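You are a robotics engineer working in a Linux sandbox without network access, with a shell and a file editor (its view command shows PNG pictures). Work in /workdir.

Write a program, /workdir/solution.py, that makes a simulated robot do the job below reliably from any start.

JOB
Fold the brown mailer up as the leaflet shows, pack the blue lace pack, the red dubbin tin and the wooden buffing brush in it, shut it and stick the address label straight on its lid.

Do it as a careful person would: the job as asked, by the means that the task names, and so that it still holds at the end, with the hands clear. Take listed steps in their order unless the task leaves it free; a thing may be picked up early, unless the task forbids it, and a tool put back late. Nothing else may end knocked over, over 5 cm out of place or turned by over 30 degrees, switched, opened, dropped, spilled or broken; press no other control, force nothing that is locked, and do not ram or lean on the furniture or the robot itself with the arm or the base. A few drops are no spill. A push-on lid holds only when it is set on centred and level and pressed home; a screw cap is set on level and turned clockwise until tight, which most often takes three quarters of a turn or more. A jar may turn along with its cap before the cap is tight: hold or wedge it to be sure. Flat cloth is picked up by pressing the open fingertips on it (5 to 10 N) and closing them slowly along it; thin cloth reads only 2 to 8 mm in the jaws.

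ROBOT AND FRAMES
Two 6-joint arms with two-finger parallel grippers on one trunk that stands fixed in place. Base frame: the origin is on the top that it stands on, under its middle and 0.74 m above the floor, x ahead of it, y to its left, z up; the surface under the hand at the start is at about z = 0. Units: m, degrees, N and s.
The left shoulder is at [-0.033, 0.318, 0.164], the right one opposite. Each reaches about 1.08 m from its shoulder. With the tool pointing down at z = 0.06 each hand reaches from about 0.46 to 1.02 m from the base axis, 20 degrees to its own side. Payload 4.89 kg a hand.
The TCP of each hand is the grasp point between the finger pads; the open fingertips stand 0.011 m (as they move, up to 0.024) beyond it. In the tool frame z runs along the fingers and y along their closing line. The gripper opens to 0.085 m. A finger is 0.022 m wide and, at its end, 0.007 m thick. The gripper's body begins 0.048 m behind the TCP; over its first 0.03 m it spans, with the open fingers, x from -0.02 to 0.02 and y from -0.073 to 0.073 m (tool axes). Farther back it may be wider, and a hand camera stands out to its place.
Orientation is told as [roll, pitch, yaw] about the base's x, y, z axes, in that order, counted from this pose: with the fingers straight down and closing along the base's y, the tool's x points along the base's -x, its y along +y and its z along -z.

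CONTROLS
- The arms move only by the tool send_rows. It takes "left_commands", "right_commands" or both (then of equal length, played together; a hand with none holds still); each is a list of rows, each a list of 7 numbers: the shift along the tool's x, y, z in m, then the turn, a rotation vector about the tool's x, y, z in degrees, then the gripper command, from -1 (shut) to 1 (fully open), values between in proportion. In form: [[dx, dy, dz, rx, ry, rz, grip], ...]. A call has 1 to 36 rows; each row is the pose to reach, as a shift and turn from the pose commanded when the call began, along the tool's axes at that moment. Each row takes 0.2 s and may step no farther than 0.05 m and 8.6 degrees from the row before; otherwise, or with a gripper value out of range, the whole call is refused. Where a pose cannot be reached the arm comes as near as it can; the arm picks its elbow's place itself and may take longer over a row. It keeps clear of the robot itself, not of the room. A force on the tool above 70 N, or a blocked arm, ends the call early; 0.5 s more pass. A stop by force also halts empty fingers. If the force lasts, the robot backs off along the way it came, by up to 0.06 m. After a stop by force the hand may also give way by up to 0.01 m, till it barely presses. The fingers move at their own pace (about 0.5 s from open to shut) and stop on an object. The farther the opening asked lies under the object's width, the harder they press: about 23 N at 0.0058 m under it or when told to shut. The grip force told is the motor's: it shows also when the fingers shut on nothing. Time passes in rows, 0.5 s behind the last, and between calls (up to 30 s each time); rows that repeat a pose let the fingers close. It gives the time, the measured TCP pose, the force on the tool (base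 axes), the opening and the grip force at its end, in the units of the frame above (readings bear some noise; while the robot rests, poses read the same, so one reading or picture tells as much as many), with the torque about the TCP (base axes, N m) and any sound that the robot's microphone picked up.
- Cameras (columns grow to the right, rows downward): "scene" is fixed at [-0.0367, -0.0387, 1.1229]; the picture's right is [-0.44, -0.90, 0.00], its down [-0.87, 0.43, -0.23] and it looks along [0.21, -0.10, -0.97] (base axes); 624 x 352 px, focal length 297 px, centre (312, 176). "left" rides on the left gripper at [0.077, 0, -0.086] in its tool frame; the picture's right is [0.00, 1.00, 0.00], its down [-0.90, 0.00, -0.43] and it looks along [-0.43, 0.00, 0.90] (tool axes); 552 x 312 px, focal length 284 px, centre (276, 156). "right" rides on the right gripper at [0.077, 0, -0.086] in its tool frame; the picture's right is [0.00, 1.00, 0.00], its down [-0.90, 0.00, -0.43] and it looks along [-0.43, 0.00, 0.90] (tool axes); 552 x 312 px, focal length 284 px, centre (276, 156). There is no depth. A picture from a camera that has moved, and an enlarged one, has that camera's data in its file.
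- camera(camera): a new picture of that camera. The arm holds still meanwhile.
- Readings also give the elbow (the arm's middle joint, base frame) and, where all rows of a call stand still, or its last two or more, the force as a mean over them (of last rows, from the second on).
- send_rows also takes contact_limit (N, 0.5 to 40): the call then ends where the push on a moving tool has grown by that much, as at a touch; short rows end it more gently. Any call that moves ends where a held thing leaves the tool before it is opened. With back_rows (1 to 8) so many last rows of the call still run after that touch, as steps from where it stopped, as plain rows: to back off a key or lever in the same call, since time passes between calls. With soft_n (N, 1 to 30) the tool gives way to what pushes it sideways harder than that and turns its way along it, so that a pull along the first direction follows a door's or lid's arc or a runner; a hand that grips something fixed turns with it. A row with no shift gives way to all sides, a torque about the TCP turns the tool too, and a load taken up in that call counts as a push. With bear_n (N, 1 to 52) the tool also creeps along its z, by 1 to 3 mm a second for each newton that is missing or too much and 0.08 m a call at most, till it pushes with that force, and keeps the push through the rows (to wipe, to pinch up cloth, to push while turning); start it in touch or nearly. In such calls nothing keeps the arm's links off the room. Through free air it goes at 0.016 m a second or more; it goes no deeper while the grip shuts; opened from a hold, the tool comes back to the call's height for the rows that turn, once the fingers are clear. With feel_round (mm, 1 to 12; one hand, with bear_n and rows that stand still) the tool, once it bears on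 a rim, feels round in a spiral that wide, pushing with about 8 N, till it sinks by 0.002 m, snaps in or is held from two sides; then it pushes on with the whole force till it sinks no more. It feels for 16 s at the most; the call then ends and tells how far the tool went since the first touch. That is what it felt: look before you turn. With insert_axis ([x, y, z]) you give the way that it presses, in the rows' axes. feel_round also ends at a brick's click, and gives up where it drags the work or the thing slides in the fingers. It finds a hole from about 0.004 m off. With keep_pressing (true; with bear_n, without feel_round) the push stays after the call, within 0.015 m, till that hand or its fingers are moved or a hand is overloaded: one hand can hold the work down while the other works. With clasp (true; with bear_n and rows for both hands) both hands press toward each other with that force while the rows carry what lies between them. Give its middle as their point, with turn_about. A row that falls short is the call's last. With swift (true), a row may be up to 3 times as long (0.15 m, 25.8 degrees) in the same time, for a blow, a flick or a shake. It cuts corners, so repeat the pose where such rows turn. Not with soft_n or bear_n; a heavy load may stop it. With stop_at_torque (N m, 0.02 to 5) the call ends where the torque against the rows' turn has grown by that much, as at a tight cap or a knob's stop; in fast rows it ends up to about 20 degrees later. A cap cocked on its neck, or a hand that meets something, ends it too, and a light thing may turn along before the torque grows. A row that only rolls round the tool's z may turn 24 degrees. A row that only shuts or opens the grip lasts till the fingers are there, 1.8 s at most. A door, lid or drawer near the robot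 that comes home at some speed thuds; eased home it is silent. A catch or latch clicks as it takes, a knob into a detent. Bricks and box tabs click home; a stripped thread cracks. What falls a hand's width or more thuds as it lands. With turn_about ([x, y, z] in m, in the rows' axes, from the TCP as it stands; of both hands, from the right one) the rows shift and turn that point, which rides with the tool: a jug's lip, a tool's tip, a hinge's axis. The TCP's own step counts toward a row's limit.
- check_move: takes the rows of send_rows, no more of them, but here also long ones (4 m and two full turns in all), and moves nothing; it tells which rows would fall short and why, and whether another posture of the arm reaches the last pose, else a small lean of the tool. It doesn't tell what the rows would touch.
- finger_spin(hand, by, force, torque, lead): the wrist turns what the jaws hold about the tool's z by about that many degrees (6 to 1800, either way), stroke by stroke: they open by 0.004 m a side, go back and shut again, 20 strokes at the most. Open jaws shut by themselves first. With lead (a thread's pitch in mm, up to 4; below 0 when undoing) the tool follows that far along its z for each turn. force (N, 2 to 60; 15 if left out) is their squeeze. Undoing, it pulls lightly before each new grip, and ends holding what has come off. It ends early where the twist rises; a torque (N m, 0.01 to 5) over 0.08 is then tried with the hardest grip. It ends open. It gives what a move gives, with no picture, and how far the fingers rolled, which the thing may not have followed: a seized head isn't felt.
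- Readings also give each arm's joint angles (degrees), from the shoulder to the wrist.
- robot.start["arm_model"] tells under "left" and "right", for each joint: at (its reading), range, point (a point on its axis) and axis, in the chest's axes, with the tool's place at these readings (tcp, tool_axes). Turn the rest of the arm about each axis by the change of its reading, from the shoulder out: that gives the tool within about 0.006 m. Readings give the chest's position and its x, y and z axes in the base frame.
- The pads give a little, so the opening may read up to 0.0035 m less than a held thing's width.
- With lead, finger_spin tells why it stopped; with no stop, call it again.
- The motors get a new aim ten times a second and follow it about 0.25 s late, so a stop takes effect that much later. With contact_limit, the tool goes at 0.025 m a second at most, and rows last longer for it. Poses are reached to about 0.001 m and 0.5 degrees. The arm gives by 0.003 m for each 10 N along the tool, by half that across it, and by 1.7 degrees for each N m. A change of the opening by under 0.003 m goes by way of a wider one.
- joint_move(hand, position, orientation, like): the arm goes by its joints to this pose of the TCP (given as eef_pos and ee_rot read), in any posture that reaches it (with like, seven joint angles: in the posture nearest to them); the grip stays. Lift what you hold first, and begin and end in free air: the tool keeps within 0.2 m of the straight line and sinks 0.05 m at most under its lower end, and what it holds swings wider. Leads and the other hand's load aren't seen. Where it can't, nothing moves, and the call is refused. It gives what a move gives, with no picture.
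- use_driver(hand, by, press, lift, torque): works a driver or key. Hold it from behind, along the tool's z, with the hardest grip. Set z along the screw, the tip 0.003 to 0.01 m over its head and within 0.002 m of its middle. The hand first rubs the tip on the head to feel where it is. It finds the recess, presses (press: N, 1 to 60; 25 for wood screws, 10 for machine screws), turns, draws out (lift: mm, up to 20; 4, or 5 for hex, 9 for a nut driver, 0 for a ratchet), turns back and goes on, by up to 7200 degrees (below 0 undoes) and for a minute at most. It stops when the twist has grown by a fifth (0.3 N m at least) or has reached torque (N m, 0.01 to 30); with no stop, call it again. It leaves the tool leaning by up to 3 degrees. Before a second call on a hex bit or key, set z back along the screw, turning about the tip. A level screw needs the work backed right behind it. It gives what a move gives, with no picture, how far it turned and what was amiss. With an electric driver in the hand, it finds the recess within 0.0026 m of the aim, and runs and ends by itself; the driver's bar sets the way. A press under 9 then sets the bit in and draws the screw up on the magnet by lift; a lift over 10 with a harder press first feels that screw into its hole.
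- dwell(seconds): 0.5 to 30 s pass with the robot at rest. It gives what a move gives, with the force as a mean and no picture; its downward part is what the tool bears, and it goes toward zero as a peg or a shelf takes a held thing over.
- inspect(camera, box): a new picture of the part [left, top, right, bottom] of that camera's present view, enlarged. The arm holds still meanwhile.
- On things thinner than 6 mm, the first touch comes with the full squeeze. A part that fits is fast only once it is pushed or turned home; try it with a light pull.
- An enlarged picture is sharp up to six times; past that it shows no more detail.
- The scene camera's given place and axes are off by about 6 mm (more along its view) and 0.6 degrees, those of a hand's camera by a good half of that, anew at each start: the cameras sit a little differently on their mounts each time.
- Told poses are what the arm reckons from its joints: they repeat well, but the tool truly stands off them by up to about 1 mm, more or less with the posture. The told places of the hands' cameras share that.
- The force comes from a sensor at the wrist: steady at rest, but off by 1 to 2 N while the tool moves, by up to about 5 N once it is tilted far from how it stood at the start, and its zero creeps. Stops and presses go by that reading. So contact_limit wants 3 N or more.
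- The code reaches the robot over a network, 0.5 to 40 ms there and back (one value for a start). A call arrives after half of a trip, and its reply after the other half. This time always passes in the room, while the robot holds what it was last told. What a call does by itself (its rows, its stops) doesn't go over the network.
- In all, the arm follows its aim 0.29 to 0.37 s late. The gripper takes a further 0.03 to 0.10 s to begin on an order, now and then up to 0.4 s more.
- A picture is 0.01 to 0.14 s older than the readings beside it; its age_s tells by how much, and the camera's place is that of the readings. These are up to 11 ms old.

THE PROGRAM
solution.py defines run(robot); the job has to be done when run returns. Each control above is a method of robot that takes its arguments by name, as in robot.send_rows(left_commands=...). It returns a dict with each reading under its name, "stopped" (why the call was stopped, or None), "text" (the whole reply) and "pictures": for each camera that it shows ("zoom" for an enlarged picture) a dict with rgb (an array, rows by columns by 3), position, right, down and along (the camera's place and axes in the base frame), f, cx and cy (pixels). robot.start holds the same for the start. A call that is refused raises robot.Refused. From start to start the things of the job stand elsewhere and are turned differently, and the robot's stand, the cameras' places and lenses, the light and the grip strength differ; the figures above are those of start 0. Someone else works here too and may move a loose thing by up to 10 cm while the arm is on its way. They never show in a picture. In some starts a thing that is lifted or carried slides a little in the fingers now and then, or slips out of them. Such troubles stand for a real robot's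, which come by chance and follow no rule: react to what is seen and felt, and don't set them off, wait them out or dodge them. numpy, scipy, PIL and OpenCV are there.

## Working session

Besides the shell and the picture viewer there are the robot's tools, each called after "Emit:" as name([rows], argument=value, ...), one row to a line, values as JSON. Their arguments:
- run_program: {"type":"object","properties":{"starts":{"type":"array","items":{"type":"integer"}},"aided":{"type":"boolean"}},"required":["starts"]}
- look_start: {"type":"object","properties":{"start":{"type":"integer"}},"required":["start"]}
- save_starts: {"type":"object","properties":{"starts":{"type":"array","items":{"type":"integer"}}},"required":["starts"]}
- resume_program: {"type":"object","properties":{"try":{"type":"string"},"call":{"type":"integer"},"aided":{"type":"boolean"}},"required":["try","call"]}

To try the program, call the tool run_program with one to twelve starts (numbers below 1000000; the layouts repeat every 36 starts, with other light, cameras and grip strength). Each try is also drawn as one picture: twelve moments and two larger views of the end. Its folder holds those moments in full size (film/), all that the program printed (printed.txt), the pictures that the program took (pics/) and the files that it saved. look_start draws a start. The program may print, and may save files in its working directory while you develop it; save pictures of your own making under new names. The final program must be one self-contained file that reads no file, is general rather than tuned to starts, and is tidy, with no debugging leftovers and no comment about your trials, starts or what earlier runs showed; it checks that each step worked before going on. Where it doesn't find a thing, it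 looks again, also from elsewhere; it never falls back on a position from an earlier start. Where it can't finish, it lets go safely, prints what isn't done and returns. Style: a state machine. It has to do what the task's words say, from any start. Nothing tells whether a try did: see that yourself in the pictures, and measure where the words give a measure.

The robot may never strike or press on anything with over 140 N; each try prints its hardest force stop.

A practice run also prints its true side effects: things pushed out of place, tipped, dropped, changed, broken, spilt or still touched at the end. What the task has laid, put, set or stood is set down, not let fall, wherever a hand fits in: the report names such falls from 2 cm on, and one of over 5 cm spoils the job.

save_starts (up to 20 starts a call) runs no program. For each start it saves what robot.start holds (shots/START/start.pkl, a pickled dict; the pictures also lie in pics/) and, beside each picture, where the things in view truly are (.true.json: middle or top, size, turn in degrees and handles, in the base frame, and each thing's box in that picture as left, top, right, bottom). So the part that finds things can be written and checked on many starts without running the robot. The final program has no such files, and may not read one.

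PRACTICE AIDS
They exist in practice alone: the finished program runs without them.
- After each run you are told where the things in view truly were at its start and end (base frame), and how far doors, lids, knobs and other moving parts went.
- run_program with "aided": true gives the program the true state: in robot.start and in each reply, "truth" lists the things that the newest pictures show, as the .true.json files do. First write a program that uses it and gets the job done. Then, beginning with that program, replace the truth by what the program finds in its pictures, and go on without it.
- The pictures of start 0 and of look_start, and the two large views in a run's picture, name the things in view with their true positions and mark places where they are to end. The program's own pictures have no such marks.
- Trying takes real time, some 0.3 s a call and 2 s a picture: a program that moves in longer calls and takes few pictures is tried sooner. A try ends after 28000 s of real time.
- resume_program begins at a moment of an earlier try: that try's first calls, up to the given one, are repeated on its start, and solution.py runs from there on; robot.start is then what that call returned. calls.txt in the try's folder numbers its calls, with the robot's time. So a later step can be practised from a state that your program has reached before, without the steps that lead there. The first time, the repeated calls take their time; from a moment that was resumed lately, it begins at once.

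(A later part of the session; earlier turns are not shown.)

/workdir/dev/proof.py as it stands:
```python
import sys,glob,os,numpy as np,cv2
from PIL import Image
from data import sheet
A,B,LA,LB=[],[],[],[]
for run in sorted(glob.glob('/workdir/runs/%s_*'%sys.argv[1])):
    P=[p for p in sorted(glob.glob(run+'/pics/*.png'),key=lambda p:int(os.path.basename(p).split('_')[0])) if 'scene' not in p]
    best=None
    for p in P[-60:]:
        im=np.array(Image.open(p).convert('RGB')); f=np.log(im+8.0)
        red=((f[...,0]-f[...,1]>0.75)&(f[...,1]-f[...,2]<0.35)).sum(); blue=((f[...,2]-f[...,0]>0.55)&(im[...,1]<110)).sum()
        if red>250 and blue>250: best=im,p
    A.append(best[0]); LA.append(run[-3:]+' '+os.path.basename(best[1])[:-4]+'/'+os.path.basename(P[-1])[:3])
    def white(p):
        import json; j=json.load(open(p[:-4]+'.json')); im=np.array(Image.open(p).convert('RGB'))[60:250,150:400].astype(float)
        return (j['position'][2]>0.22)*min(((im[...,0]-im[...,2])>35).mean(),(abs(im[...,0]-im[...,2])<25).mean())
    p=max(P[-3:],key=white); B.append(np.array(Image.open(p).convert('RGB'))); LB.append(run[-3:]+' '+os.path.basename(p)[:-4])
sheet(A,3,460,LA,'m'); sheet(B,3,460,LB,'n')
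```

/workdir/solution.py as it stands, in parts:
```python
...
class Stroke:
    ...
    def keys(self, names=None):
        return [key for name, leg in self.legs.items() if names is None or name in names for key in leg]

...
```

Emit:
run_program(starts=[314,318,323])

```text
start 314: the program ran to its end; ended at 937 s after 482 calls; force stops 0; side effects: none; picture: runs/114_start314/film.png
truly, at the start (base frame, m): brown mailer middle [0.053, -0.673, 0.002], turned -96.0 degrees; blue lace pack middle [0.348, -0.928, 0.018], turned 103.0 degrees; brown mailer inside top [0.057, -0.674, 0.003], turned -96.0 degrees; red dubbin tin middle [0.26, -0.949, 0.018], turned 99.0 degrees; wooden buffing brush middle [0.175, -0.979, 0.019], turned 110.0 degrees; address label middle [0.138, -0.174, 0.075], turned -117.0 degrees; goods board middle [0.261, -0.954, 0.005], turned 107.0 degrees; brown mailer right lid wing middle [0.232, -0.815, 0.002], turned to 0.0 degrees (shut 90.0, open 0.0); brown mailer tuck flap middle [0.337, -0.705, 0.002], turned to -0.0 degrees (shut 90.0, open 0.0); brown mailer right back ear middle [0.135, -0.81, 0.002], turned to 0.0 degrees (shut 90.0, open 0.0); brown mailer lid middle [0.246, -0.695, 0.002], turned to -0.0 degrees (shut 90.0, open 0.0); label feeder middle [0.171, -0.191, 0.038], turned -117.0 degrees; brown mailer back wall middle [0.15, -0.684, 0.002], turned to -0.0 degrees (shut 90.0, open 0.0); brown mailer right wall top middle [0.033, -0.856, 0.002], turned to 0.0 degrees (shut 90.0, open 0.0); brown mailer right inner wall middle [0.028, -0.897, 0.002], turned to 0.0 degrees (shut 90.0, open 0.0); brown mailer right outer wall middle [0.037, -0.814, 0.002], turned to -0.0 degrees (shut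 90.0, open 0.0)
truly, at the end (base frame, m): address label middle [0.41, 0.04, 0.078], turned -22.0 degrees; brown mailer lid middle [0.396, 0.043, 0.076], turned to 91.3 degrees (shut 90.0, open 0.0); brown mailer right wall top middle [0.488, 0.003, 0.079], turned to 87.3 degrees (shut 90.0, open 0.0); brown mailer left wall top middle [0.303, 0.082, 0.079], turned to 87.0 degrees (shut 90.0, open 0.0); brown mailer back wall middle [0.418, 0.096, 0.04], turned to 91.0 degrees (shut 90.0, open 0.0); brown mailer right lid wing middle [0.481, 0.008, 0.047], turned to 89.6 degrees (shut 90.0, open 0.0); brown mailer tuck flap middle [0.373, -0.009, 0.039], turned to 88.4 degrees (shut 90.0, open 0.0); brown mailer front wall middle [0.372, -0.012, 0.04], turned to 89.2 degrees (shut 90.0, open 0.0); brown mailer right inner wall middle [0.484, 0.005, 0.041], turned to 92.2 degrees (shut 90.0, open 0.0); brown mailer right outer wall middle [0.491, 0.002, 0.04], turned to 89.7 degrees (shut 90.0, open 0.0); brown mailer left lid wing middle [0.312, 0.08, 0.047], turned to 90.1 degrees (shut 90.0, open 0.0); brown mailer left inner wall middle [0.307, 0.08, 0.041], turned to 92.5 degrees (shut 90.0, open 0.0); brown mailer left outer wall middle [0.3, 0.083, 0.04], turned to 89.7 degrees (shut 90.0, open 0.0); mailer leaflet middle [0.567, -0.586, 0.133], turned -99.0 degrees; label feeder middle [0.171, -0.192, 0.038], turned -117.0 degrees
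truly, parts that move: brown mailer right lid wing turns from 90 (shut) to 0 (open) degrees: 0 at the start, 0 to 155.7 on the way, 89.6 at the end; brown mailer tuck flap turns from 90 (shut) to 0 (open) degrees: -0 at the start, -0.1 to 119.4 on the way, 88.4 at the end; brown mailer right back ear turns from 90 (shut) to 0 (open) degrees: 0 at the start, -38.2 to 90 on the way, 89.5 at the end; brown mailer lid turns from 90 (shut) to 0 (open) degrees: -0 at the start, -2.5 to 91.3 on the way, 91.3 at the end; brown mailer back wall turns from 90 (shut) to 0 (open) degrees: -0 at the start, -1.3 to 150.6 on the way, 91 at the end; brown mailer right wall top turns from 90 (shut) to 0 (open) degrees: 0 at the start, -0.9 to 94.6 on the way, 87.3 at the end; brown mailer right inner wall turns from 90 (shut) to 0 (open) degrees: 0 at the start, 0 to 107.8 on the way, 92.2 at the end; brown mailer right outer wall turns from 90 (shut) to 0 (open) degrees: -0 at the start, -0.3 to 90.3 on the way, 89.7 at the end
The parcel is packed, shut and labelled.

start 318: the program ran to its end; ended at 1056 s after 559 calls; force stops 0; side effects: none; picture: runs/114_start318/film.png
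truly, at the start (base frame, m): brown mailer middle [0.014, -0.224, 0.002], turned -70.0 degrees; blue lace pack middle [0.257, -0.444, 0.018], turned -104.0 degrees; brown mailer inside top [0.017, -0.222, 0.003], turned -70.0 degrees; red dubbin tin middle [0.345, -0.465, 0.018], turned -108.0 degrees; wooden buffing brush middle [0.434, -0.476, 0.019], turned -97.0 degrees; address label middle [0.09, 0.25, 0.075], turned -124.0 degrees; mailer leaflet middle [0.511, -0.131, 0.133], turned -105.0 degrees; brown mailer tuck flap middle [0.283, -0.128, 0.002], turned to -0.0 degrees (shut 90.0, open 0.0); goods board middle [0.346, -0.46, 0.005], turned -100.0 degrees; brown mailer right lid wing middle [0.236, -0.273, 0.002], turned to 0.0 degrees (shut 90.0, open 0.0); brown mailer lid middle [0.196, -0.159, 0.002], turned to -0.0 degrees (shut 90.0, open 0.0); brown mailer left lid wing middle [0.155, -0.045, 0.002], turned to 0.0 degrees (shut 90.0, open 0.0)
truly, at the end (base frame, m): address label middle [0.32, 0.123, 0.078], turned 47.0 degrees; brown mailer lid middle [0.311, 0.111, 0.076], turned to 91.3 degrees (shut 90.0, open 0.0); brown mailer right wall top middle [0.379, 0.184, 0.079], turned to 85.2 degrees (shut 90.0, open 0.0); brown mailer left wall top middle [0.243, 0.037, 0.079], turned to 86.6 degrees (shut 90.0, open 0.0); brown mailer back wall middle [0.268, 0.15, 0.04], turned to 91.0 degrees (shut 90.0, open 0.0); brown mailer right lid wing middle [0.372, 0.179, 0.047], turned to 89.9 degrees (shut 90.0, open 0.0); brown mailer tuck flap middle [0.353, 0.072, 0.039], turned to 88.3 degrees (shut 90.0, open 0.0); brown mailer front wall middle [0.355, 0.07, 0.04], turned to 88.5 degrees (shut 90.0, open 0.0); brown mailer right inner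 wall middle [0.376, 0.181, 0.041], turned to 94.2 degrees (shut 90.0, open 0.0); brown mailer right outer wall middle [0.381, 0.187, 0.04], turned to 89.7 degrees (shut 90.0, open 0.0); brown mailer left lid wing middle [0.247, 0.044, 0.047], turned to 89.8 degrees (shut 90.0, open 0.0); brown mailer left inner wall middle [0.246, 0.039, 0.041], turned to 92.8 degrees (shut 90.0, open 0.0); brown mailer left outer wall middle [0.241, 0.034, 0.04], turned to 89.7 degrees (shut 90.0, open 0.0); label feeder middle [0.121, 0.231, 0.038], turned -124.0 degrees; mailer leaflet middle [0.519, -0.134, 0.133], turned -107.0 degrees
truly, parts that move: brown mailer tuck flap turns from 90 (shut) to 0 (open) degrees: -0 at the start, -0 to 113.3 on the way, 88.3 at the end; brown mailer right lid wing turns from 90 (shut) to 0 (open) degrees: 0 at the start, 0 to 156.2 on the way, 89.9 at the end; brown mailer lid turns from 90 (shut) to 0 (open) degrees: -0 at the start, -2.1 to 91.3 on the way, 91.3 at the end; brown mailer left lid wing turns from 90 (shut) to 0 (open) degrees: 0 at the start, 0 to 155.9 on the way, 89.8 at the end; brown mailer left inner wall turns from 90 (shut) to 0 (open) degrees: 0 at the start, -0.1 to 109.7 on the way, 92.8 at the end; brown mailer left wall top turns from 90 (shut) to 0 (open) degrees: 0 at the start, -0.8 to 93.4 on the way, 86.6 at the end; brown mailer left outer wall turns from 90 (shut) to 0 (open) degrees: -0 at the start, -0 to 90.3 on the way, 89.7 at the end; brown mailer left back ear turns from 90 (shut) to 0 (open) degrees: 0 at the start, -13.8 to 90 on the way, 89.5 at the end
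pick: the lace pack has moved
The parcel is packed, shut and labelled.

start 323: the program ran to its end; ended at 911 s after 513 calls; force stops 0; side effects: none; picture: runs/114_start323/film.png
truly, at the start (base frame, m): brown mailer middle [0.122, 0.188, 0.002], turned -144.0 degrees; blue lace pack middle [0.277, 0.592, 0.018], turned 16.0 degrees; brown mailer inside top [0.124, 0.185, 0.003], turned -144.0 degrees; red dubbin tin middle [0.25, 0.678, 0.018], turned 12.0 degrees; wooden buffing brush middle [0.214, 0.76, 0.019], turned 23.0 degrees; goods board middle [0.245, 0.676, 0.005], turned 20.0 degrees; brown mailer left lid wing middle [0.333, 0.103, 0.002], turned to 0.0 degrees (shut 90.0, open 0.0); brown mailer left inner wall middle [0.304, 0.32, 0.002], turned to 0.0 degrees (shut 90.0, open 0.0); brown mailer left wall top middle [0.271, 0.296, 0.002], turned to 0.0 degrees (shut 90.0, open 0.0); brown mailer left back ear middle [0.281, 0.185, 0.002], turned to 0.0 degrees (shut 90.0, open 0.0); brown mailer tuck flap middle [0.29, -0.043, 0.002], turned to -0.0 degrees (shut 90.0, open 0.0); brown mailer left front ear middle [0.168, 0.34, 0.002], turned to -0.0 degrees (shut 90.0, open 0.0); brown mailer lid middle [0.235, 0.032, 0.002], turned to -0.0 degrees (shut 90.0, open 0.0); brown mailer left outer wall middle [0.237, 0.272, 0.002], turned to -0.0 degrees (shut 90.0, open 0.0); brown mailer back wall middle [0.179, 0.109, 0.002], turned to -0.0 degrees (shut 90.0, open 0.0)
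truly, at the end (base frame, m): address label middle [0.342, 0.098, 0.078], turned 5.0 degrees; brown mailer lid middle [0.326, 0.093, 0.076], turned to 91.3 degrees (shut 90.0, open 0.0); brown mailer right wall top middle [0.426, 0.1, 0.079], turned to 86.8 degrees (shut 90.0, open 0.0); brown mailer left wall top middle [0.226, 0.086, 0.079], turned to 86.9 degrees (shut 90.0, open 0.0); brown mailer back wall middle [0.322, 0.151, 0.04], turned to 91.0 degrees (shut 90.0, open 0.0); brown mailer right lid wing middle [0.418, 0.101, 0.047], turned to 89.3 degrees (shut 90.0, open 0.0); brown mailer tuck flap middle [0.33, 0.037, 0.039], turned to 88.4 degrees (shut 90.0, open 0.0); brown mailer front wall middle [0.331, 0.034, 0.04], turned to 89.3 degrees (shut 90.0, open 0.0); brown mailer right inner wall middle [0.423, 0.1, 0.041], turned to 92.6 degrees (shut 90.0, open 0.0); brown mailer right outer wall middle [0.43, 0.1, 0.04], turned to 89.7 degrees (shut 90.0, open 0.0); brown mailer left lid wing middle [0.234, 0.088, 0.047], turned to 89.3 degrees (shut 90.0, open 0.0); brown mailer left inner wall middle [0.23, 0.086, 0.041], turned to 92.6 degrees (shut 90.0, open 0.0); brown mailer left outer wall middle [0.223, 0.086, 0.04], turned to 89.7 degrees (shut 90.0, open 0.0); label feeder middle [0.141, -0.188, 0.038], turned 118.0 degrees
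truly, parts that move: brown mailer left lid wing turns from 90 (shut) to 0 (open) degrees: 0 at the start, 0 to 155 on the way, 89.3 at the end; brown mailer left inner wall turns from 90 (shut) to 0 (open) degrees: 0 at the start, 0 to 110 on the way, 92.6 at the end; brown mailer left wall top turns from 90 (shut) to 0 (open) degrees: 0 at the start, -0.1 to 97.6 on the way, 86.9 at the end; brown mailer left back ear turns from 90 (shut) to 0 (open) degrees: 0 at the start, -36.3 to 89.6 on the way, 89.5 at the end; brown mailer tuck flap turns from 90 (shut) to 0 (open) degrees: -0 at the start, -0 to 116.2 on the way, 88.4 at the end; brown mailer left front ear turns from 90 (shut) to 0 (open) degrees: -0 at the start, -32.1 to 90 on the way, 89.5 at the end; brown mailer lid turns from 90 (shut) to 0 (open) degrees: -0 at the start, -2.5 to 91.3 on the way, 91.3 at the end; brown mailer left outer wall turns from 90 (shut) to 0 (open) degrees: -0 at the start, -0.1 to 90.3 on the way, 89.7 at the end
pick: the dubbin tin is not between the fingers
verify: the step 'pack' did not work
The parcel is packed, shut and labelled.
```

```bash
cd /workdir; nproc; uptime; ps aux --sort=-%cpu | head -5 | cut -c1-160; for d in runs/114_* runs/103_* runs/101_*; do echo $d $(stat -c %y $d/calls.txt | cut -c12-19) $(ls -tr --time-style=full-iso -l $d/pics | sed -n '2p;$p' | awk '{print substr($7,1,8)}') $(stat -c %w $d | cut -c12-19) $(wc -l < $d/calls.txt) $(ls $d/pics | wc -l); done
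```

```text
2
 12:06:05 up 22:50,  0 users,  load average: 0.01, 0.07, 0.24
USER       PID %CPU %MEM    VSZ   RSS TTY      STAT START   TIME COMMAND
root      5784  0.6  0.0      0     0 ?        I    Dec23   5:57 [kdamond.0]
root         1  0.4  0.4  68952 16828 ?        S<Ll Dec23   5:34 /process_api --firecracker-init --addr 0.0.0.0:2024 --max-ws-buffer-size 32768 --block-local-co
root     20209  0.0  0.0      0     0 ?        I    12:05   0:00 [kworker/1:1-cgroup_pidlist_destroy]
runs/114_start314 00:00:00 00:00:00 00:00:00 11:33:34 482 340
runs/114_start318 00:00:00 00:00:00 00:00:00 11:33:36 559 410
runs/114_start323 00:00:00 00:00:00 00:00:00 11:33:36 513 390
runs/103_start276 00:00:00 00:00:00 00:00:00 10:16:05 490 356
runs/103_start277 00:00:00 00:00:00 00:00:00 10:16:23 643 462
runs/103_start278 00:00:00 00:00:00 00:00:00 10:15:48 391 286
runs/103_start279 00:00:00 00:00:00 00:00:00 10:16:23 526 362
runs/103_start280 00:00:00 00:00:00 00:00:00 10:15:48 508 354
runs/103_start281 00:00:00 00:00:00 00:00:00 10:16:20 614 444
runs/103_start282 00:00:00 00:00:00 00:00:00 10:16:05 730 542
runs/103_start283 00:00:00 00:00:00 00:00:00 10:15:47 515 386
runs/103_start284 00:00:00 00:00:00 00:00:00 10:15:47 501 372
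runs/103_start285 00:00:00 00:00:00 00:00:00 10:16:06 481 350
runs/103_start286 00:00:00 00:00:00 00:00:00 10:16:04 532 374
runs/103_start287 00:00:00 00:00:00 00:00:00 10:16:23 536 398
runs/101_start264 00:00:00 00:00:00 00:00:00 09:17:18 524 362
runs/101_start265 00:00:00 00:00:00 00:00:00 09:17:16 540 396
runs/101_start266 00:00:00 00:00:00 00:00:00 09:17:18 480 356
runs/101_start267 00:00:00 00:00:00 00:00:00 09:17:50 531 394
runs/101_start268 00:00:00 00:00:00 00:00:00 09:18:33 479 352
runs/101_start269 00:00:00 00:00:00 00:00:00 09:17:58 506 382
runs/101_start270 00:00:00 00:00:00 00:00:00 09:18:35 545 390
runs/101_start271 00:00:00 00:00:00 00:00:00 09:18:38 541 406
runs/101_start272 00:00:00 00:00:00 00:00:00 09:17:55 554 416
runs/101_start273 00:00:00 00:00:00 00:00:00 09:18:38 564 416
runs/101_start274 00:00:00 00:00:00 00:00:00 09:17:17 575 422
runs/101_start275 00:00:00 00:00:00 00:00:00 09:17:55 524 374
```

```bash
cd /workdir; for d in runs/114_* runs/103_start27[6-9] runs/103_start282; do echo "== $d"; ls $d/pics/*.png | awk 'NR%20==1' | while read f; do echo -n "$(basename $f | cut -c1-3)@$(stat -c %w $f | cut -c12-19) "; done; echo; echo film $(stat -c %w $d/film.png | cut -c12-19) $(stat -c %z $d/film.png | cut -c12-19); done; ls -d runs/11[0-3]* | while read d; do echo $d $(stat -c %w $d | cut -c12-19) $(stat -c %w $d/film.png | cut -c12-19) $(wc -l < $d/calls.txt); done; cd dev; (timeout 40 python proof.py 114 2>&1 | tail -5)
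```

```text
== runs/114_start314
000@11:33:35 054@11:37:02 135@11:43:29 181@11:45:28 243@11:48:17 303@11:50:59 356@11:53:07 400@11:56:01 462@11:58:52 
film 12:01:41 12:01:41
== runs/114_start318
000@11:33:37 050@11:35:45 108@11:41:44 178@11:44:55 226@11:47:11 287@11:49:52 348@11:53:59 391@11:55:34 442@11:58:08 493@12:00:47 561@12:04:27 
film 12:05:48 12:05:48
== runs/114_start323
000@11:33:37 053@11:35:25 122@11:40:24 176@11:42:47 218@11:44:18 278@11:46:59 336@11:49:27 379@11:50:39 427@11:53:23 489@11:56:18 
film 11:59:00 11:59:00
== runs/103_start276
000@10:16:06 047@10:18:25 105@10:26:10 170@10:29:10 223@10:31:43 295@10:34:46 343@10:36:11 394@10:39:20 440@10:41:06 
film 10:44:53 10:44:53
== runs/103_start277
000@10:16:25 051@10:20:17 116@10:27:44 173@10:32:01 245@10:35:44 299@10:39:12 352@10:42:10 407@10:44:34 468@10:46:53 518@10:48:19 569@10:51:14 631@10:53:36 
film 10:55:33 10:55:33
== runs/103_start278
000@10:15:48 052@10:23:35 132@10:29:05 187@10:34:23 250@10:39:03 304@10:43:22 364@10:48:16 424@10:51:53 
film 10:52:26 10:52:26
== runs/103_start279
000@10:16:24 056@10:20:33 113@10:27:52 181@10:31:01 236@10:33:33 309@10:36:59 364@10:38:57 422@10:42:45 473@10:44:35 567@10:47:57 
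film 10:48:32 10:48:32
== runs/103_start282
000@10:16:05 051@10:18:56 113@10:30:31 162@10:32:54 211@10:36:32 263@10:39:33 320@10:43:16 383@10:46:44 442@10:49:13 491@10:51:34 557@10:54:09 607@10:55:30 652@10:57:37 715@11:00:20 
film 11:02:36 11:02:36
runs/110_start278 11:26:01 11:27:32 110
runs/111_start278 11:28:04 11:29:30 112
runs/112_start278 11:30:17 11:31:51 108
runs/113_start282 11:32:02 11:32:56 119
```

```bash
cd /workdir; grep -n "tried" solution.py; sed -n 2478,2625p solution.py; tail -30 solution.py
```

```text
2495:        self.itinerary, self.way, self.haul, self.tried = [], None, None, None
2515:        if self.tried and not isinstance(trouble, Moved):
2516:            cost = 1000 if isinstance(trouble, Cramped) else 200 * bool(self.tried.helps)
2517:            room.shunned.append((self.tried.step.name, spot_of(room.mailer), cost))
2518:            room.failed += [self.tried.work.mark()] * bool(self.tried.helps)
2519:        self.tried = None
2597:            self.hauls_made, self.tried = 0, self.way
2871:        self.itinerary, self.setbacks, self.tried, self.rig.heard = self.itinerary[1:], 0, None, ""
TASKS = {"left inner wall": "fold up the left side", "right inner wall": "fold up the right side",
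         **{name: f"pack the {name}" for name in GOODS},
         "lid": "shut the mailer", "label": "stick the label on", "smoothing": "press the label down"}


class Job:
    """Each state is a method that returns the next one:

    survey -> plan -> (drag -> plan) -> one of the steps -> verify -> plan ... -> finish

    A Trouble in any of them leads to recover, which frees the hands and goes back to survey,
    verify or plan, or on to finish where it has come too often."""

    def __init__(self, robot):
        self.robot, self.room = robot, Room()
        self.rig = Rig(robot, self.room)
        self.eyes = Eyes(self.rig, self.room)
        self.itinerary, self.way, self.haul, self.tried = [], None, None, None
        self.surveyed, self.hauls_made, self.setbacks, self.label_spot = False, 0, 0, None
        self.steps = {"front wall": self.front_wall, "carry": self.take_up, "lift lid": self.lift_lid,
                      "back wall": self.back_wall, "ears": self.ears, "side": self.side, "pack": self.pick,
                      "wing": self.wing, "shut": self.shut, "label": self.peel, "smooth": self.smooth}

    def run(self):
        state = self.survey
        while state:
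            try:
                state = state()
            except (Trouble, self.robot.Refused, ValueError, LookupError) as trouble:
                print(f"{state.__name__}: {trouble}")
                self.note(trouble)
                state = self.recover if self.setbacks < 3 * TRIES else self.finish

    def note(self, trouble):
        room = self.room
        self.setbacks += TRIES if isinstance(trouble, Lost) else 1
        room.tight += 4 * isinstance(trouble, Cramped)
        if self.tried and not isinstance(trouble, Moved):
            cost = 1000 if isinstance(trouble, Cramped) else 200 * bool(self.tried.helps)
            room.shunned.append((self.tried.step.name, spot_of(room.mailer), cost))
            room.failed += [self.tried.work.mark()] * bool(self.tried.helps)
        self.tried = None

    # ---- Parts that the states share

    def placed(self, keys):
        return [(self.room.mailer @ T, gap) for T, gap in keys]

    def play(self, hand, keys, speed=80.0, **options):
        return self.rig.move({hand: self.placed(keys)}, speed, **options)

    def arrive(self, strokes, alone=False):
        self.rig.travel({hand: self.placed(stroke.keys()) for hand, stroke in strokes.items()}, alone)

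    def take_hold(self, hand, stroke, force=25.0):
        self.play(hand, stroke.legs["come"])
        if "on" in stroke.legs:
            self.rig.press(hand, self.placed(stroke.legs["on"])[0], force)
        if "shut" in stroke.legs:
            self.rig.fingers(hand, 0)

    def let_go(self, hand, stroke):
        if "shut" in stroke.legs:
            self.rig.fingers(hand, stroke.legs["leave"][0][1])
        self.play(hand, stroke.legs["leave"], 150)

    def begin(self, job="hold", force=25.0):
        """Both hands come to the mailer and the helper takes hold. Returns the working hand and its legs."""
        way = self.way
        self.arrive({way.helper: way.helps[job], way.hand: way.work})
        self.eyes.check_mailer()
        self.take_hold(way.helper, way.helps[job], force)
        self.eyes.check_mailer(**{"front wall": 90} if "shut" in way.helps[job].legs else {})
        self.rig.rehearse(way.hand, self.placed(way.work.keys(way.step.helps[job][1])))
        way.begun = True
        return way.hand, way.legs

    def deliver(self):
        """Takes what the hand holds to the mailer, also where that has been moved meanwhile."""
        way, room = self.way, self.room
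        for _ in range(3):
            self.arrive({way.hand: way.work})
            before = spot_of(room.mailer)
            self.eyes.find_mailer()
            if spot_distance(spot_of(room.mailer), before) < 12:
                return
            refit = rate_step(room, [way.step.only(way.work)], room.mailer[None], 0)[1][0]
            if refit is None:
                break
            way.helps = refit.helps
        raise Moved("the mailer has moved")

    def end(self):
        self.let_go(self.way.helper, self.way.helps["hold"])
        return self.verify

    # ---- The states

    def survey(self):
        self.eyes.survey()
        self.surveyed, self.setbacks = True, 0
        return self.plan

    def plan(self):
        room = self.room
        stage = next((steps for steps in (folding_steps, packing_steps, closing_steps) if steps(room, room.folds)), None)
        if stage is None:
            return self.finish
        expected = spot_of(room.mailer)
        self.eyes.find_mailer()
        afresh = not self.itinerary or spot_distance(spot_of(room.mailer), expected) > 25
        if afresh:
            self.itinerary = plan_stage(room, stage)
        result, aim = self.itinerary[0]
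        steps = [step for step in stage(room, room.folds) if result in (None, step.result)]
        self.haul, self.way = plan_step(room, steps, 900 if self.hauls_made else 400, aim)
        if self.haul:
            return self.drag
        if self.way:
            self.hauls_made, self.tried = 0, self.way
            return self.steps[self.way.step.name]
        if not afresh or room.tight > SNUG:
            room.tight -= 4 * afresh
        elif room.folds or room.stranded:
            raise Trouble("there is no room for the hands")
        else:
            room.stranded, room.tight = True, TIGHT
        self.itinerary = []
        return self.plan

    def drag(self):
        rig, (hand, stroke, frames) = self.rig, self.haul
        self.hauls_made += 1
        if self.hauls_made > 16:
            raise Trouble("the mailer does not come to where there is room")
        over, gap = stroke.keys()[0]
        rig.travel({hand: [(frame @ over, gap) for frame in frames]})
        self.eyes.check_mailer()
        if "push" in stroke.legs:
            self.play(hand, stroke.legs["come"])
            on, held = self.placed(stroke.legs["on"])[0], stroke.legs["push"][0][0]
            level = 0.0 if self.room.folds else rig.feel(hand, on) + 1
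            poses = [shifted(T, level * Z) for T in (on[0], *(frames @ held))]
        elif stroke.only_presses():
            self.take_hold(hand, stroke, 16)
            places = apply(frames, stroke.bears[0])
            poses = shifted(rig.aim[hand], (places[1:] - places[0]) / CREEP)
        else:
        if self.rig.loads:
            self.put_back(way)
        for wider, hand in itertools.product((16, 0), (way.hand, way.helper) if way else HANDS):
            self.rig.back_off(hand, wider)
        if self.setbacks >= TRIES:
            return self.finish
        return self.verify if way and way.begun else self.plan if self.surveyed else self.survey

    def put_back(self, way):
        """What the hand still holds is set down where it was taken, or else straight below."""
        rig, hand, (name,) = self.rig, way.hand, way.step.result
        holds = rig.squeeze(hand) > 3
        if holds:
            rig.try_travel({hand: way.taken["leave"]})
        rig.unload(hand)
        if name in GOODS:
            self.room.put(name, spot_of(rig.aim[hand] @ inv(goods_grip(name))))
            self.eyes.seen_as[name] = FIGURES[name]
        if holds:
            rig.nudge(hand, (way.taken["come"][-1][0][2, 3] - rig.aim[hand][2, 3]) * Z, contact_limit=6)

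    def finish(self):
        undone = [task for flag, task in TASKS.items() if flag not in self.room.folds]
        if self.label_spot and abs(self.label_spot[2]) > 5:
            undone.append(f"set the label straight (it is {abs(self.label_spot[2]):.0f} degrees off)")
        print("Not done: " + "; ".join(undone) if undone else "The parcel is packed, shut and labelled.")


def run(robot):
    Job(robot).run()
```

View /workdir/dev/pics/n.png

```text
The path /workdir/dev/pics/n.png does not exist. Please provide a valid path.
```

View /workdir/dev/pics/m.png

```text
The path /workdir/dev/pics/m.png does not exist. Please provide a valid path.
```

```bash
cd /workdir; python - <<'E'
s=open('dev/sol_v4.py').read()
a='''        while state:
            try:
                state = state()
'''
b='''        lifted = fails = 0
        while state:
            if "truth" in self.robot.start:
                if state == self.lift_lid:
                    lifted += 1
                    print("lift", self.way.hand, self.way.work.cost, np.round(self.way.work.keys()[0][0][:3, 3]))
                if lifted > 3 or lifted and state == self.plan and not self.setbacks:
                    return print("probe ends", lifted, self.room.folds)
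            try:
                state = state()
'''
assert a in s
open('solution.py','w').write(s.replace(a,b))
E
python -c "import solution"; ls pics/n.png pics/m.png
```

```text
pics/m.png
pics/n.png
```

Emit:
run_program(starts=[288,289,290,291,292,293,294,295,296,297], aided=true)

```text
start 288: the program ran to its end; ended at 330 s after 129 calls; force stops 0; side effects: none; picture: runs/115_start288/film.png
truly, at the start (base frame, m): brown mailer middle [0.133, -0.193, 0.002], turned -74.0 degrees; blue lace pack middle [0.301, -0.579, 0.018], turned -65.0 degrees; brown mailer inside top [0.137, -0.192, 0.003], turned -74.0 degrees; red dubbin tin middle [0.382, -0.539, 0.018], turned -69.0 degrees; wooden buffing brush middle [0.458, -0.491, 0.019], turned -58.0 degrees; address label middle [0.124, 0.176, 0.075], turned -111.0 degrees; goods board middle [0.379, -0.535, 0.005], turned -61.0 degrees; mailer leaflet middle [0.588, -0.175, 0.133], turned -88.0 degrees; brown mailer tuck flap middle [0.407, -0.115, 0.002], turned to -0.0 degrees (shut 90.0, open 0.0); brown mailer left lid wing middle [0.285, -0.024, 0.002], turned to 0.0 degrees (shut 90.0, open 0.0); brown mailer lid middle [0.319, -0.14, 0.002], turned to -0.0 degrees (shut 90.0, open 0.0); brown mailer right back ear middle [0.26, -0.289, 0.002], turned to 0.0 degrees (shut 90.0, open 0.0); brown mailer right lid wing middle [0.352, -0.256, 0.002], turned to 0.0 degrees (shut 90.0, open 0.0); brown mailer right outer wall middle [0.172, -0.33, 0.002], turned to -0.0 degrees (shut 90.0, open 0.0); brown mailer left back ear middle [0.19, -0.045, 0.002], turned to 0.0 degrees (shut 90.0, open 0.0); brown mailer back wall middle [0.227, -0.167, 0.002], turned to -0.0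 degrees (shut 90.0, open 0.0)
truly, at the end (base frame, m): brown mailer middle [0.18, -0.122, 0.002], turned -126.0 degrees; blue lace pack middle [0.301, -0.579, 0.018], turned -65.0 degrees; brown mailer inside top [0.183, -0.124, 0.003], turned -126.0 degrees; red dubbin tin middle [0.382, -0.539, 0.018], turned -69.0 degrees; wooden buffing brush middle [0.458, -0.491, 0.019], turned -58.0 degrees; address label middle [0.124, 0.176, 0.075], turned -111.0 degrees; brown mailer left wall top middle [0.289, 0.026, 0.002], turned to -0.8 degrees (shut 90.0, open 0.0); brown mailer left inner wall middle [0.313, 0.059, 0.002], turned to 0.7 degrees (shut 90.0, open 0.0); brown mailer left outer wall middle [0.264, -0.007, 0.002], turned to 0.1 degrees (shut 90.0, open 0.0); brown mailer left front ear middle [0.2, 0.019, 0.038], turned to -12.9 degrees (shut 90.0, open 0.0); brown mailer left back ear middle [0.318, -0.066, 0.033], turned to 1.3 degrees (shut 90.0, open 0.0); brown mailer tuck flap middle [0.322, -0.227, 0.195], turned to 1.4 degrees (shut 90.0, open 0.0); brown mailer left lid wing middle [0.355, -0.101, 0.116], turned to 1.2 degrees (shut 90.0, open 0.0); label feeder middle [0.158, 0.163, 0.038], turned -111.0 degrees; brown mailer lid middle [0.284, -0.199, 0.116], turned to 0.9 degrees (shut 90.0, open 0.0); brown mailer front wall middle [0.13, -0.085, 0.04], turned to 86.9 degrees (shut 90.0, open 0.0)
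truly, parts that move: brown mailer tuck flap turns from 90 (shut) to 0 (open) degrees: -0 at the start, -0.1 to 3.2 on the way, 1.4 at the end; brown mailer left lid wing turns from 90 (shut) to 0 (open) degrees: 0 at the start, 0 to 1.3 on the way, 1.2 at the end; brown mailer lid turns from 90 (shut) to 0 (open) degrees: -0 at the start, -0 to 8.9 on the way, 0.9 at the end; brown mailer right back ear turns from 90 (shut) to 0 (open) degrees: 0 at the start, 0 to 0.3 on the way, 0.3 at the end; brown mailer right lid wing turns from 90 (shut) to 0 (open) degrees: 0 at the start, 0 to 0.2 on the way, 0.2 at the end; brown mailer right outer wall turns from 90 (shut) to 0 (open) degrees: -0 at the start, -13.7 to 0.7 on the way, 0.4 at the end; brown mailer left back ear turns from 90 (shut) to 0 (open) degrees: 0 at the start, 0 to 1.3 on the way, 1.3 at the end; brown mailer back wall turns from 90 (shut) to 0 (open) degrees: -0 at the start, -0 to 114 on the way, 57.8 at the end
lift right 0 [ 49. 360.  59.]
probe ends 1 {'front wall': 80, 'back wall': 56}

start 289: the program ran to its end; ended at 260 s after 104 calls; force stops 0; side effects: none; picture: runs/115_start289/film.png
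truly, at the start (base frame, m): brown mailer middle [0.246, 0.246, 0.002], turned 89.0 degrees; blue lace pack middle [0.102, 0.734, 0.018], turned -110.0 degrees; brown mailer inside top [0.242, 0.246, 0.003], turned 89.0 degrees; red dubbin tin middle [0.187, 0.704, 0.018], turned -114.0 degrees; wooden buffing brush middle [0.275, 0.684, 0.019], turned -103.0 degrees; address label middle [0.214, -0.086, 0.075], turned 124.0 degrees; brown mailer left front ear middle [0.34, 0.118, 0.002], turned to -0.0 degrees (shut 90.0, open 0.0); brown mailer front wall middle [0.343, 0.245, 0.002], turned to 0.0 degrees (shut 90.0, open 0.0); goods board middle [0.188, 0.709, 0.005], turned -106.0 degrees; brown mailer left outer wall middle [0.244, 0.104, 0.002], turned to -0.0 degrees (shut 90.0, open 0.0); brown mailer left wall top middle [0.243, 0.062, 0.002], turned to 0.0 degrees (shut 90.0, open 0.0); brown mailer left inner wall middle [0.242, 0.021, 0.002], turned to 0.0 degrees (shut 90.0, open 0.0); brown mailer right front ear middle [0.345, 0.371, 0.002], turned to -0.0 degrees (shut 90.0, open 0.0); brown mailer left back ear middle [0.148, 0.121, 0.002], turned to 0.0 degrees (shut 90.0, open 0.0); label feeder middle [0.184, -0.106, 0.038], turned 124.0 degrees; brown mailer back wall middle [0.149, 0.248, 0.002], turned to -0.0 degrees (shut 90.0, open 0.0)
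truly, at the end (base frame, m): brown mailer middle [0.283, 0.149, 0.002], turned -54.0 degrees; blue lace pack middle [0.102, 0.734, 0.018], turned -110.0 degrees; brown mailer inside top [0.287, 0.151, 0.003], turned -54.0 degrees; address label middle [0.214, -0.086, 0.075], turned 124.0 degrees; brown mailer right outer wall middle [0.366, 0.034, 0.002], turned to -0.0 degrees (shut 90.0, open 0.0); brown mailer right wall top middle [0.39, -0.001, 0.002], turned to 0.6 degrees (shut 90.0, open 0.0); brown mailer right front ear middle [0.302, 0.008, 0.038], turned to -14.8 degrees (shut 90.0, open 0.0); brown mailer right inner wall middle [0.414, -0.034, 0.002], turned to -0.0 degrees (shut 90.0, open 0.0); brown mailer right back ear middle [0.421, 0.092, 0.033], turned to 0.3 degrees (shut 90.0, open 0.0); brown mailer tuck flap middle [0.429, 0.253, 0.194], turned to 1.4 degrees (shut 90.0, open 0.0); brown mailer right lid wing middle [0.46, 0.127, 0.115], turned to 0.2 degrees (shut 90.0, open 0.0); brown mailer front wall middle [0.234, 0.114, 0.04], turned to 87.3 degrees (shut 90.0, open 0.0); brown mailer back wall middle [0.348, 0.196, 0.034], turned to 57.4 degrees (shut 90.0, open 0.0); brown mailer lid middle [0.39, 0.225, 0.115], turned to 0.9 degrees (shut 90.0, open 0.0); label feeder middle [0.184, -0.106, 0.038], turned 124.0 degrees; brown mailer left lid wing middle [0.319, 0.323, 0.115], turned to 1.2 degrees (shut 90.0, open 0.0)
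truly, parts that move: brown mailer left front ear turns from 90 (shut) to 0 (open) degrees: -0 at the start, -32.5 to -0 on the way, -14.8 at the end; brown mailer front wall turns from 90 (shut) to 0 (open) degrees: 0 at the start, 0 to 148.4 on the way, 87.3 at the end; brown mailer left outer wall turns from 90 (shut) to 0 (open) degrees: -0 at the start, -0 to 0.1 on the way, 0 at the end; brown mailer left wall top turns from 90 (shut) to 0 (open) degrees: 0 at the start, 0 to 0 on the way, -0 at the end; brown mailer left inner wall turns from 90 (shut) to 0 (open) degrees: 0 at the start, 0 to 0 on the way, -0 at the end; brown mailer right front ear turns from 90 (shut) to 0 (open) degrees: -0 at the start, -32.5 to -0 on the way, -14.8 at the end; brown mailer left back ear turns from 90 (shut) to 0 (open) degrees: 0 at the start, 0 to 0.1 on the way, 0.1 at the end; brown mailer back wall turns from 90 (shut) to 0 (open) degrees: -0 at the start, -0 to 113.6 on the way, 57.4 at the end
lift left 0 [ 49. 360.  59.]
probe ends 1 {'front wall': 80, 'back wall': 56}

start 290: the program ran to its end; ended at 240 s after 99 calls; force stops 0; side effects: none; picture: runs/115_start290/film.png
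truly, at the start (base frame, m): brown mailer middle [0.262, 0.283, 0.002], turned 99.0 degrees; brown mailer inside top [0.258, 0.283, 0.003], turned 99.0 degrees; red dubbin tin middle [0.103, 0.708, 0.018], turned -82.0 degrees; wooden buffing brush middle [0.188, 0.738, 0.019], turned -71.0 degrees; address label middle [0.191, -0.104, 0.075], turned 98.0 degrees; brown mailer left inner wall middle [0.298, 0.061, 0.002], turned to 0.0 degrees (shut 90.0, open 0.0); brown mailer left wall top middle [0.291, 0.102, 0.002], turned to 0.0 degrees (shut 90.0, open 0.0); brown mailer left front ear middle [0.377, 0.174, 0.002], turned to -0.0 degrees (shut 90.0, open 0.0); brown mailer left outer wall middle [0.285, 0.143, 0.002], turned to -0.0 degrees (shut 90.0, open 0.0); brown mailer left back ear middle [0.187, 0.143, 0.002], turned to 0.0 degrees (shut 90.0, open 0.0); brown mailer right front ear middle [0.337, 0.423, 0.002], turned to -0.0 degrees (shut 90.0, open 0.0); label feeder middle [0.154, -0.109, 0.038], turned 98.0 degrees; brown mailer front wall middle [0.358, 0.299, 0.002], turned to 0.0 degrees (shut 90.0, open 0.0); brown mailer right inner wall middle [0.227, 0.506, 0.002], turned to 0.0 degrees (shut 90.0, open 0.0); brown mailer right outer wall middle [0.24, 0.424, 0.002], turned to -0.0 degrees (shut 90.0, open 0.0); brown mailer left lid wing middle [0.091, 0.134, 0.002], turned to 0.0 degrees (shut 90.0, open 0.0)
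truly, at the end (base frame, m): brown mailer middle [0.263, 0.143, 0.002], turned -69.0 degrees; brown mailer inside top [0.267, 0.144, 0.003], turned -69.0 degrees; address label middle [0.191, -0.104, 0.075], turned 98.0 degrees; brown mailer right wall top middle [0.33, -0.028, 0.002], turned to -0.8 degrees (shut 90.0, open 0.0); brown mailer right inner wall middle [0.345, -0.067, 0.002], turned to 0.7 degrees (shut 90.0, open 0.0); brown mailer right outer wall middle [0.315, 0.011, 0.002], turned to 0.1 degrees (shut 90.0, open 0.0); brown mailer right front ear middle [0.246, 0.001, 0.038], turned to -16.7 degrees (shut 90.0, open 0.0); brown mailer right back ear middle [0.383, 0.054, 0.033], turned to 0.2 degrees (shut 90.0, open 0.0); brown mailer tuck flap middle [0.429, 0.208, 0.194], turned to 1.4 degrees (shut 90.0, open 0.0); brown mailer right lid wing middle [0.429, 0.078, 0.115], turned to 0.2 degrees (shut 90.0, open 0.0); label feeder middle [0.154, -0.109, 0.038], turned 98.0 degrees; brown mailer lid middle [0.385, 0.19, 0.115], turned to 0.9 degrees (shut 90.0, open 0.0); brown mailer front wall middle [0.207, 0.121, 0.04], turned to 87.8 degrees (shut 90.0, open 0.0); brown mailer back wall middle [0.337, 0.172, 0.034], turned to 57.4 degrees (shut 90.0, open 0.0); brown mailer left lid wing middle [0.34, 0.303, 0.115], turned to 0.1 degrees (shut 90.0, open 0.0); brown mailer left back ear middle [0.291, 0.289, 0.033], turned to 0.1 degrees (shut 90.0, open 0.0)
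truly, parts that move: brown mailer left inner wall turns from 90 (shut) to 0 (open) degrees: 0 at the start, 0 to 0 on the way, -0 at the end; brown mailer left wall top turns from 90 (shut) to 0 (open) degrees: 0 at the start, 0 to 0 on the way, -0 at the end; brown mailer left front ear turns from 90 (shut) to 0 (open) degrees: -0 at the start, -35.8 to -0 on the way, -16.7 at the end; brown mailer left outer wall turns from 90 (shut) to 0 (open) degrees: -0 at the start, -0 to 0.2 on the way, 0.2 at the end; brown mailer left back ear turns from 90 (shut) to 0 (open) degrees: 0 at the start, 0 to 0.1 on the way, 0.1 at the end; brown mailer right front ear turns from 90 (shut) to 0 (open) degrees: -0 at the start, -35.8 to -0 on the way, -16.7 at the end; brown mailer front wall turns from 90 (shut) to 0 (open) degrees: 0 at the start, 0 to 149.1 on the way, 87.8 at the end; brown mailer right inner wall turns from 90 (shut) to 0 (open) degrees: 0 at the start, 0 to 0.9 on the way, 0.7 at the end
lift left 0 [ 52. 358.  60.]
probe ends 1 {'front wall': 80, 'back wall': 56}

start 291: the program ran to its end; ended at 264 s after 111 calls; force stops 0; side effects: none; picture: runs/115_start291/film.png
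truly, at the start (base frame, m): brown mailer middle [0.214, 0.37, 0.002], turned 104.0 degrees; blue lace pack middle [0.145, 0.87, 0.018], turned 130.0 degrees; brown mailer inside top [0.21, 0.369, 0.003], turned 104.0 degrees; address label middle [0.2, -0.017, 0.075], turned 71.0 degrees; brown mailer left inner wall middle [0.266, 0.151, 0.002], turned to 0.0 degrees (shut 90.0, open 0.0); brown mailer left front ear middle [0.337, 0.269, 0.002], turned to -0.0 degrees (shut 90.0, open 0.0); brown mailer left wall top middle [0.257, 0.191, 0.002], turned to 0.0 degrees (shut 90.0, open 0.0); brown mailer left outer wall middle [0.247, 0.232, 0.002], turned to -0.0 degrees (shut 90.0, open 0.0); goods board middle [0.08, 0.807, 0.005], turned 134.0 degrees; brown mailer right inner wall middle [0.161, 0.588, 0.002], turned to 0.0 degrees (shut 90.0, open 0.0); label feeder middle [0.165, -0.005, 0.038], turned 71.0 degrees; brown mailer right wall top middle [0.171, 0.548, 0.002], turned to 0.0 degrees (shut 90.0, open 0.0); brown mailer right front ear middle [0.278, 0.515, 0.002], turned to -0.0 degrees (shut 90.0, open 0.0); brown mailer right outer wall middle [0.18, 0.508, 0.002], turned to -0.0 degrees (shut 90.0, open 0.0); brown mailer left back ear middle [0.15, 0.224, 0.002], turned to 0.0 degrees (shut 90.0, open 0.0); brown mailer front wall middle [0.308, 0.392, 0.002], turned to 0.0 degrees (shut 90.0, open 0.0)
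truly, at the end (base frame, m): brown mailer middle [0.28, 0.156, 0.002], turned -50.0 degrees; blue lace pack middle [0.145, 0.87, 0.018], turned 130.0 degrees; brown mailer inside top [0.283, 0.158, 0.003], turned -50.0 degrees; red dubbin tin middle [0.077, 0.811, 0.018], turned 126.0 degrees; wooden buffing brush middle [0.016, 0.744, 0.019], turned 137.0 degrees; address label middle [0.2, -0.017, 0.075], turned 71.0 degrees; brown mailer right outer wall middle [0.372, 0.047, 0.002], turned to -0.0 degrees (shut 90.0, open 0.0); brown mailer right front ear middle [0.31, 0.016, 0.038], turned to -15.4 degrees (shut 90.0, open 0.0); brown mailer right wall top middle [0.399, 0.015, 0.002], turned to 0.9 degrees (shut 90.0, open 0.0); brown mailer right inner wall middle [0.425, -0.016, 0.002], turned to 0.0 degrees (shut 90.0, open 0.0); brown mailer right back ear middle [0.422, 0.11, 0.033], turned to 0.0 degrees (shut 90.0, open 0.0); brown mailer tuck flap middle [0.416, 0.271, 0.194], turned to 1.4 degrees (shut 90.0, open 0.0); brown mailer right lid wing middle [0.458, 0.148, 0.115], turned to 0.0 degrees (shut 90.0, open 0.0); brown mailer front wall middle [0.234, 0.116, 0.04], turned to 87.8 degrees (shut 90.0, open 0.0); brown mailer back wall middle [0.341, 0.207, 0.034], turned to 57.4 degrees (shut 90.0, open 0.0); brown mailer lid middle [0.38, 0.24, 0.115], turned to 0.9 degrees (shut 90.0, open 0.0)
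truly, parts that move: brown mailer left inner wall turns from 90 (shut) to 0 (open) degrees: 0 at the start, 0 to 0.1 on the way, 0 at the end; brown mailer left front ear turns from 90 (shut) to 0 (open) degrees: -0 at the start, -33.4 to -0 on the way, -15.4 at the end; brown mailer left wall top turns from 90 (shut) to 0 (open) degrees: 0 at the start, -0.1 to 0 on the way, -0 at the end; brown mailer left outer wall turns from 90 (shut) to 0 (open) degrees: -0 at the start, -0 to 0.1 on the way, 0 at the end; brown mailer right inner wall turns from 90 (shut) to 0 (open) degrees: 0 at the start, 0 to 0 on the way, 0 at the end; brown mailer right wall top turns from 90 (shut) to 0 (open) degrees: 0 at the start, 0 to 1 on the way, 0.9 at the end; brown mailer right front ear turns from 90 (shut) to 0 (open) degrees: -0 at the start, -33.4 to -0 on the way, -15.4 at the end; brown mailer right outer wall turns from 90 (shut) to 0 (open) degrees: -0 at the start, -0.1 to -0 on the way, -0 at the end
lift left 0 [ 52. 358.  60.]
probe ends 1 {'front wall': 80, 'back wall': 56}

start 292: the program ran to its end; ended at 305 s after 126 calls; force stops 0; side effects: none; picture: runs/115_start292/film.png
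truly, at the start (base frame, m): brown mailer middle [0.084, -0.196, 0.002], turned -66.0 degrees; blue lace pack middle [0.255, -0.765, 0.018], turned -12.0 degrees; brown mailer inside top [0.087, -0.194, 0.003], turned -66.0 degrees; red dubbin tin middle [0.273, -0.677, 0.018], turned -16.0 degrees; wooden buffing brush middle [0.281, -0.587, 0.019], turned -5.0 degrees; address label middle [0.053, 0.153, 0.075], turned -108.0 degrees; mailer leaflet middle [0.516, -0.223, 0.133], turned -83.0 degrees; brown mailer tuck flap middle [0.344, -0.078, 0.002], turned to -0.0 degrees (shut 90.0, open 0.0); brown mailer lid middle [0.26, -0.116, 0.002], turned to -0.0 degrees (shut 90.0, open 0.0); brown mailer left lid wing middle [0.21, -0.006, 0.002], turned to 0.0 degrees (shut 90.0, open 0.0); brown mailer right lid wing middle [0.309, -0.227, 0.002], turned to 0.0 degrees (shut 90.0, open 0.0); goods board middle [0.268, -0.676, 0.005], turned -8.0 degrees; brown mailer back wall middle [0.173, -0.156, 0.002], turned to -0.0 degrees (shut 90.0, open 0.0); brown mailer left back ear middle [0.119, -0.041, 0.002], turned to 0.0 degrees (shut 90.0, open 0.0); brown mailer right back ear middle [0.223, -0.271, 0.002], turned to 0.0 degrees (shut 90.0, open 0.0)
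truly, at the end (base frame, m): brown mailer middle [0.295, -0.149, 0.002], turned 94.0 degrees; brown mailer inside top [0.291, -0.149, 0.003], turned 94.0 degrees; wooden buffing brush middle [0.281, -0.587, 0.019], turned -5.0 degrees; address label middle [0.053, 0.153, 0.075], turned -108.0 degrees; brown mailer right wall top middle [0.283, 0.034, 0.002], turned to -0.8 degrees (shut 90.0, open 0.0); brown mailer right inner wall middle [0.28, 0.075, 0.002], turned to 0.7 degrees (shut 90.0, open 0.0); brown mailer right outer wall middle [0.285, -0.008, 0.002], turned to 0.1 degrees (shut 90.0, open 0.0); brown mailer right front ear middle [0.359, -0.021, 0.038], turned to -29.2 degrees (shut 90.0, open 0.0); brown mailer right back ear middle [0.208, -0.028, 0.033], turned to 0.7 degrees (shut 90.0, open 0.0); brown mailer tuck flap middle [0.117, -0.161, 0.194], turned to 1.4 degrees (shut 90.0, open 0.0); brown mailer right lid wing middle [0.157, -0.037, 0.115], turned to 1.2 degrees (shut 90.0, open 0.0); brown mailer lid middle [0.164, -0.158, 0.115], turned to 0.9 degrees (shut 90.0, open 0.0); brown mailer front wall middle [0.355, -0.145, 0.04], turned to 88.5 degrees (shut 90.0, open 0.0); label feeder middle [0.088, 0.142, 0.038], turned -108.0 degrees; brown mailer back wall middle [0.215, -0.155, 0.034], turned to 57.2 degrees (shut 90.0, open 0.0); brown mailer left lid wing middle [0.173, -0.279, 0.115], turned to 0.4 degrees (shut 90.0, open 0.0)
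truly, parts that move: brown mailer tuck flap turns from 90 (shut) to 0 (open) degrees: -0 at the start, -0 to 3.3 on the way, 1.4 at the end; brown mailer lid turns from 90 (shut) to 0 (open) degrees: -0 at the start, -0 to 9 on the way, 0.9 at the end; brown mailer left lid wing turns from 90 (shut) to 0 (open) degrees: 0 at the start, 0 to 0.4 on the way, 0.4 at the end; brown mailer right lid wing turns from 90 (shut) to 0 (open) degrees: 0 at the start, 0 to 1.3 on the way, 1.2 at the end; brown mailer back wall turns from 90 (shut) to 0 (open) degrees: -0 at the start, -0 to 113.3 on the way, 57.2 at the end; brown mailer left back ear turns from 90 (shut) to 0 (open) degrees: 0 at the start, 0 to 0.4 on the way, 0.4 at the end; brown mailer right back ear turns from 90 (shut) to 0 (open) degrees: 0 at the start, 0 to 0.7 on the way, 0.7 at the end; brown mailer left outer wall turns from 90 (shut) to 0 (open) degrees: -0 at the start, -0 to 0.4 on the way, 0.3 at the end
lift right 0.0 [-49. 360.  59.]
probe ends 1 {'front wall': 80, 'back wall': 56}

start 293: the program ran to its end; ended at 320 s after 137 calls; force stops 0; side effects: none; picture: runs/115_start293/film.png
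truly, at the start (base frame, m): brown mailer middle [0.215, 0.369, 0.002], turned 71.0 degrees; blue lace pack middle [0.201, 0.728, 0.018], turned -11.0 degrees; red dubbin tin middle [0.217, 0.817, 0.018], turned -15.0 degrees; wooden buffing brush middle [0.224, 0.907, 0.019], turned -4.0 degrees; goods board middle [0.212, 0.818, 0.005], turned -7.0 degrees; label feeder middle [0.166, 0.027, 0.038], turned 97.0 degrees; brown mailer left front ear middle [0.264, 0.218, 0.002], turned to -0.0 degrees (shut 90.0, open 0.0); brown mailer right inner wall middle [0.289, 0.582, 0.002], turned to 0.0 degrees (shut 90.0, open 0.0); brown mailer left inner wall middle [0.14, 0.157, 0.002], turned to 0.0 degrees (shut 90.0, open 0.0); brown mailer left wall top middle [0.154, 0.196, 0.002], turned to 0.0 degrees (shut 90.0, open 0.0); brown mailer left outer wall middle [0.168, 0.235, 0.002], turned to -0.0 degrees (shut 90.0, open 0.0); brown mailer front wall middle [0.306, 0.337, 0.002], turned to 0.0 degrees (shut 90.0, open 0.0)
truly, at the end (base frame, m): brown mailer middle [0.271, 0.368, 0.002], turned -71.0 degrees; blue lace pack middle [0.201, 0.728, 0.018], turned -11.0 degrees; brown mailer inside top [0.274, 0.369, 0.003], turned -71.0 degrees; red dubbin tin middle [0.217, 0.817, 0.018], turned -15.0 degrees; wooden buffing brush middle [0.224, 0.907, 0.019], turned -4.0 degrees; address label middle [0.203, 0.031, 0.075], turned 97.0 degrees; brown mailer right wall top middle [0.33, 0.194, 0.002], turned to -0.7 degrees (shut 90.0, open 0.0); brown mailer right inner wall middle [0.343, 0.155, 0.002], turned to 0.7 degrees (shut 90.0, open 0.0); brown mailer right outer wall middle [0.317, 0.234, 0.002], turned to 0.1 degrees (shut 90.0, open 0.0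); brown mailer right front ear middle [0.247, 0.227, 0.038], turned to -16.7 degrees (shut 90.0, open 0.0); brown mailer right back ear middle [0.386, 0.274, 0.033], turned to 0.2 degrees (shut 90.0, open 0.0); brown mailer tuck flap middle [0.439, 0.425, 0.195], turned to 1.4 degrees (shut 90.0, open 0.0); brown mailer right lid wing middle [0.433, 0.296, 0.115], turned to 0.1 degrees (shut 90.0, open 0.0); brown mailer lid middle [0.394, 0.41, 0.116], turned to 0.9 degrees (shut 90.0, open 0.0); brown mailer front wall middle [0.213, 0.348, 0.04], turned to 87.8 degrees (shut 90.0, open 0.0); brown mailer back wall middle [0.346, 0.394, 0.034], turned to 57.7 degrees (shut 90.0, open 0.0)
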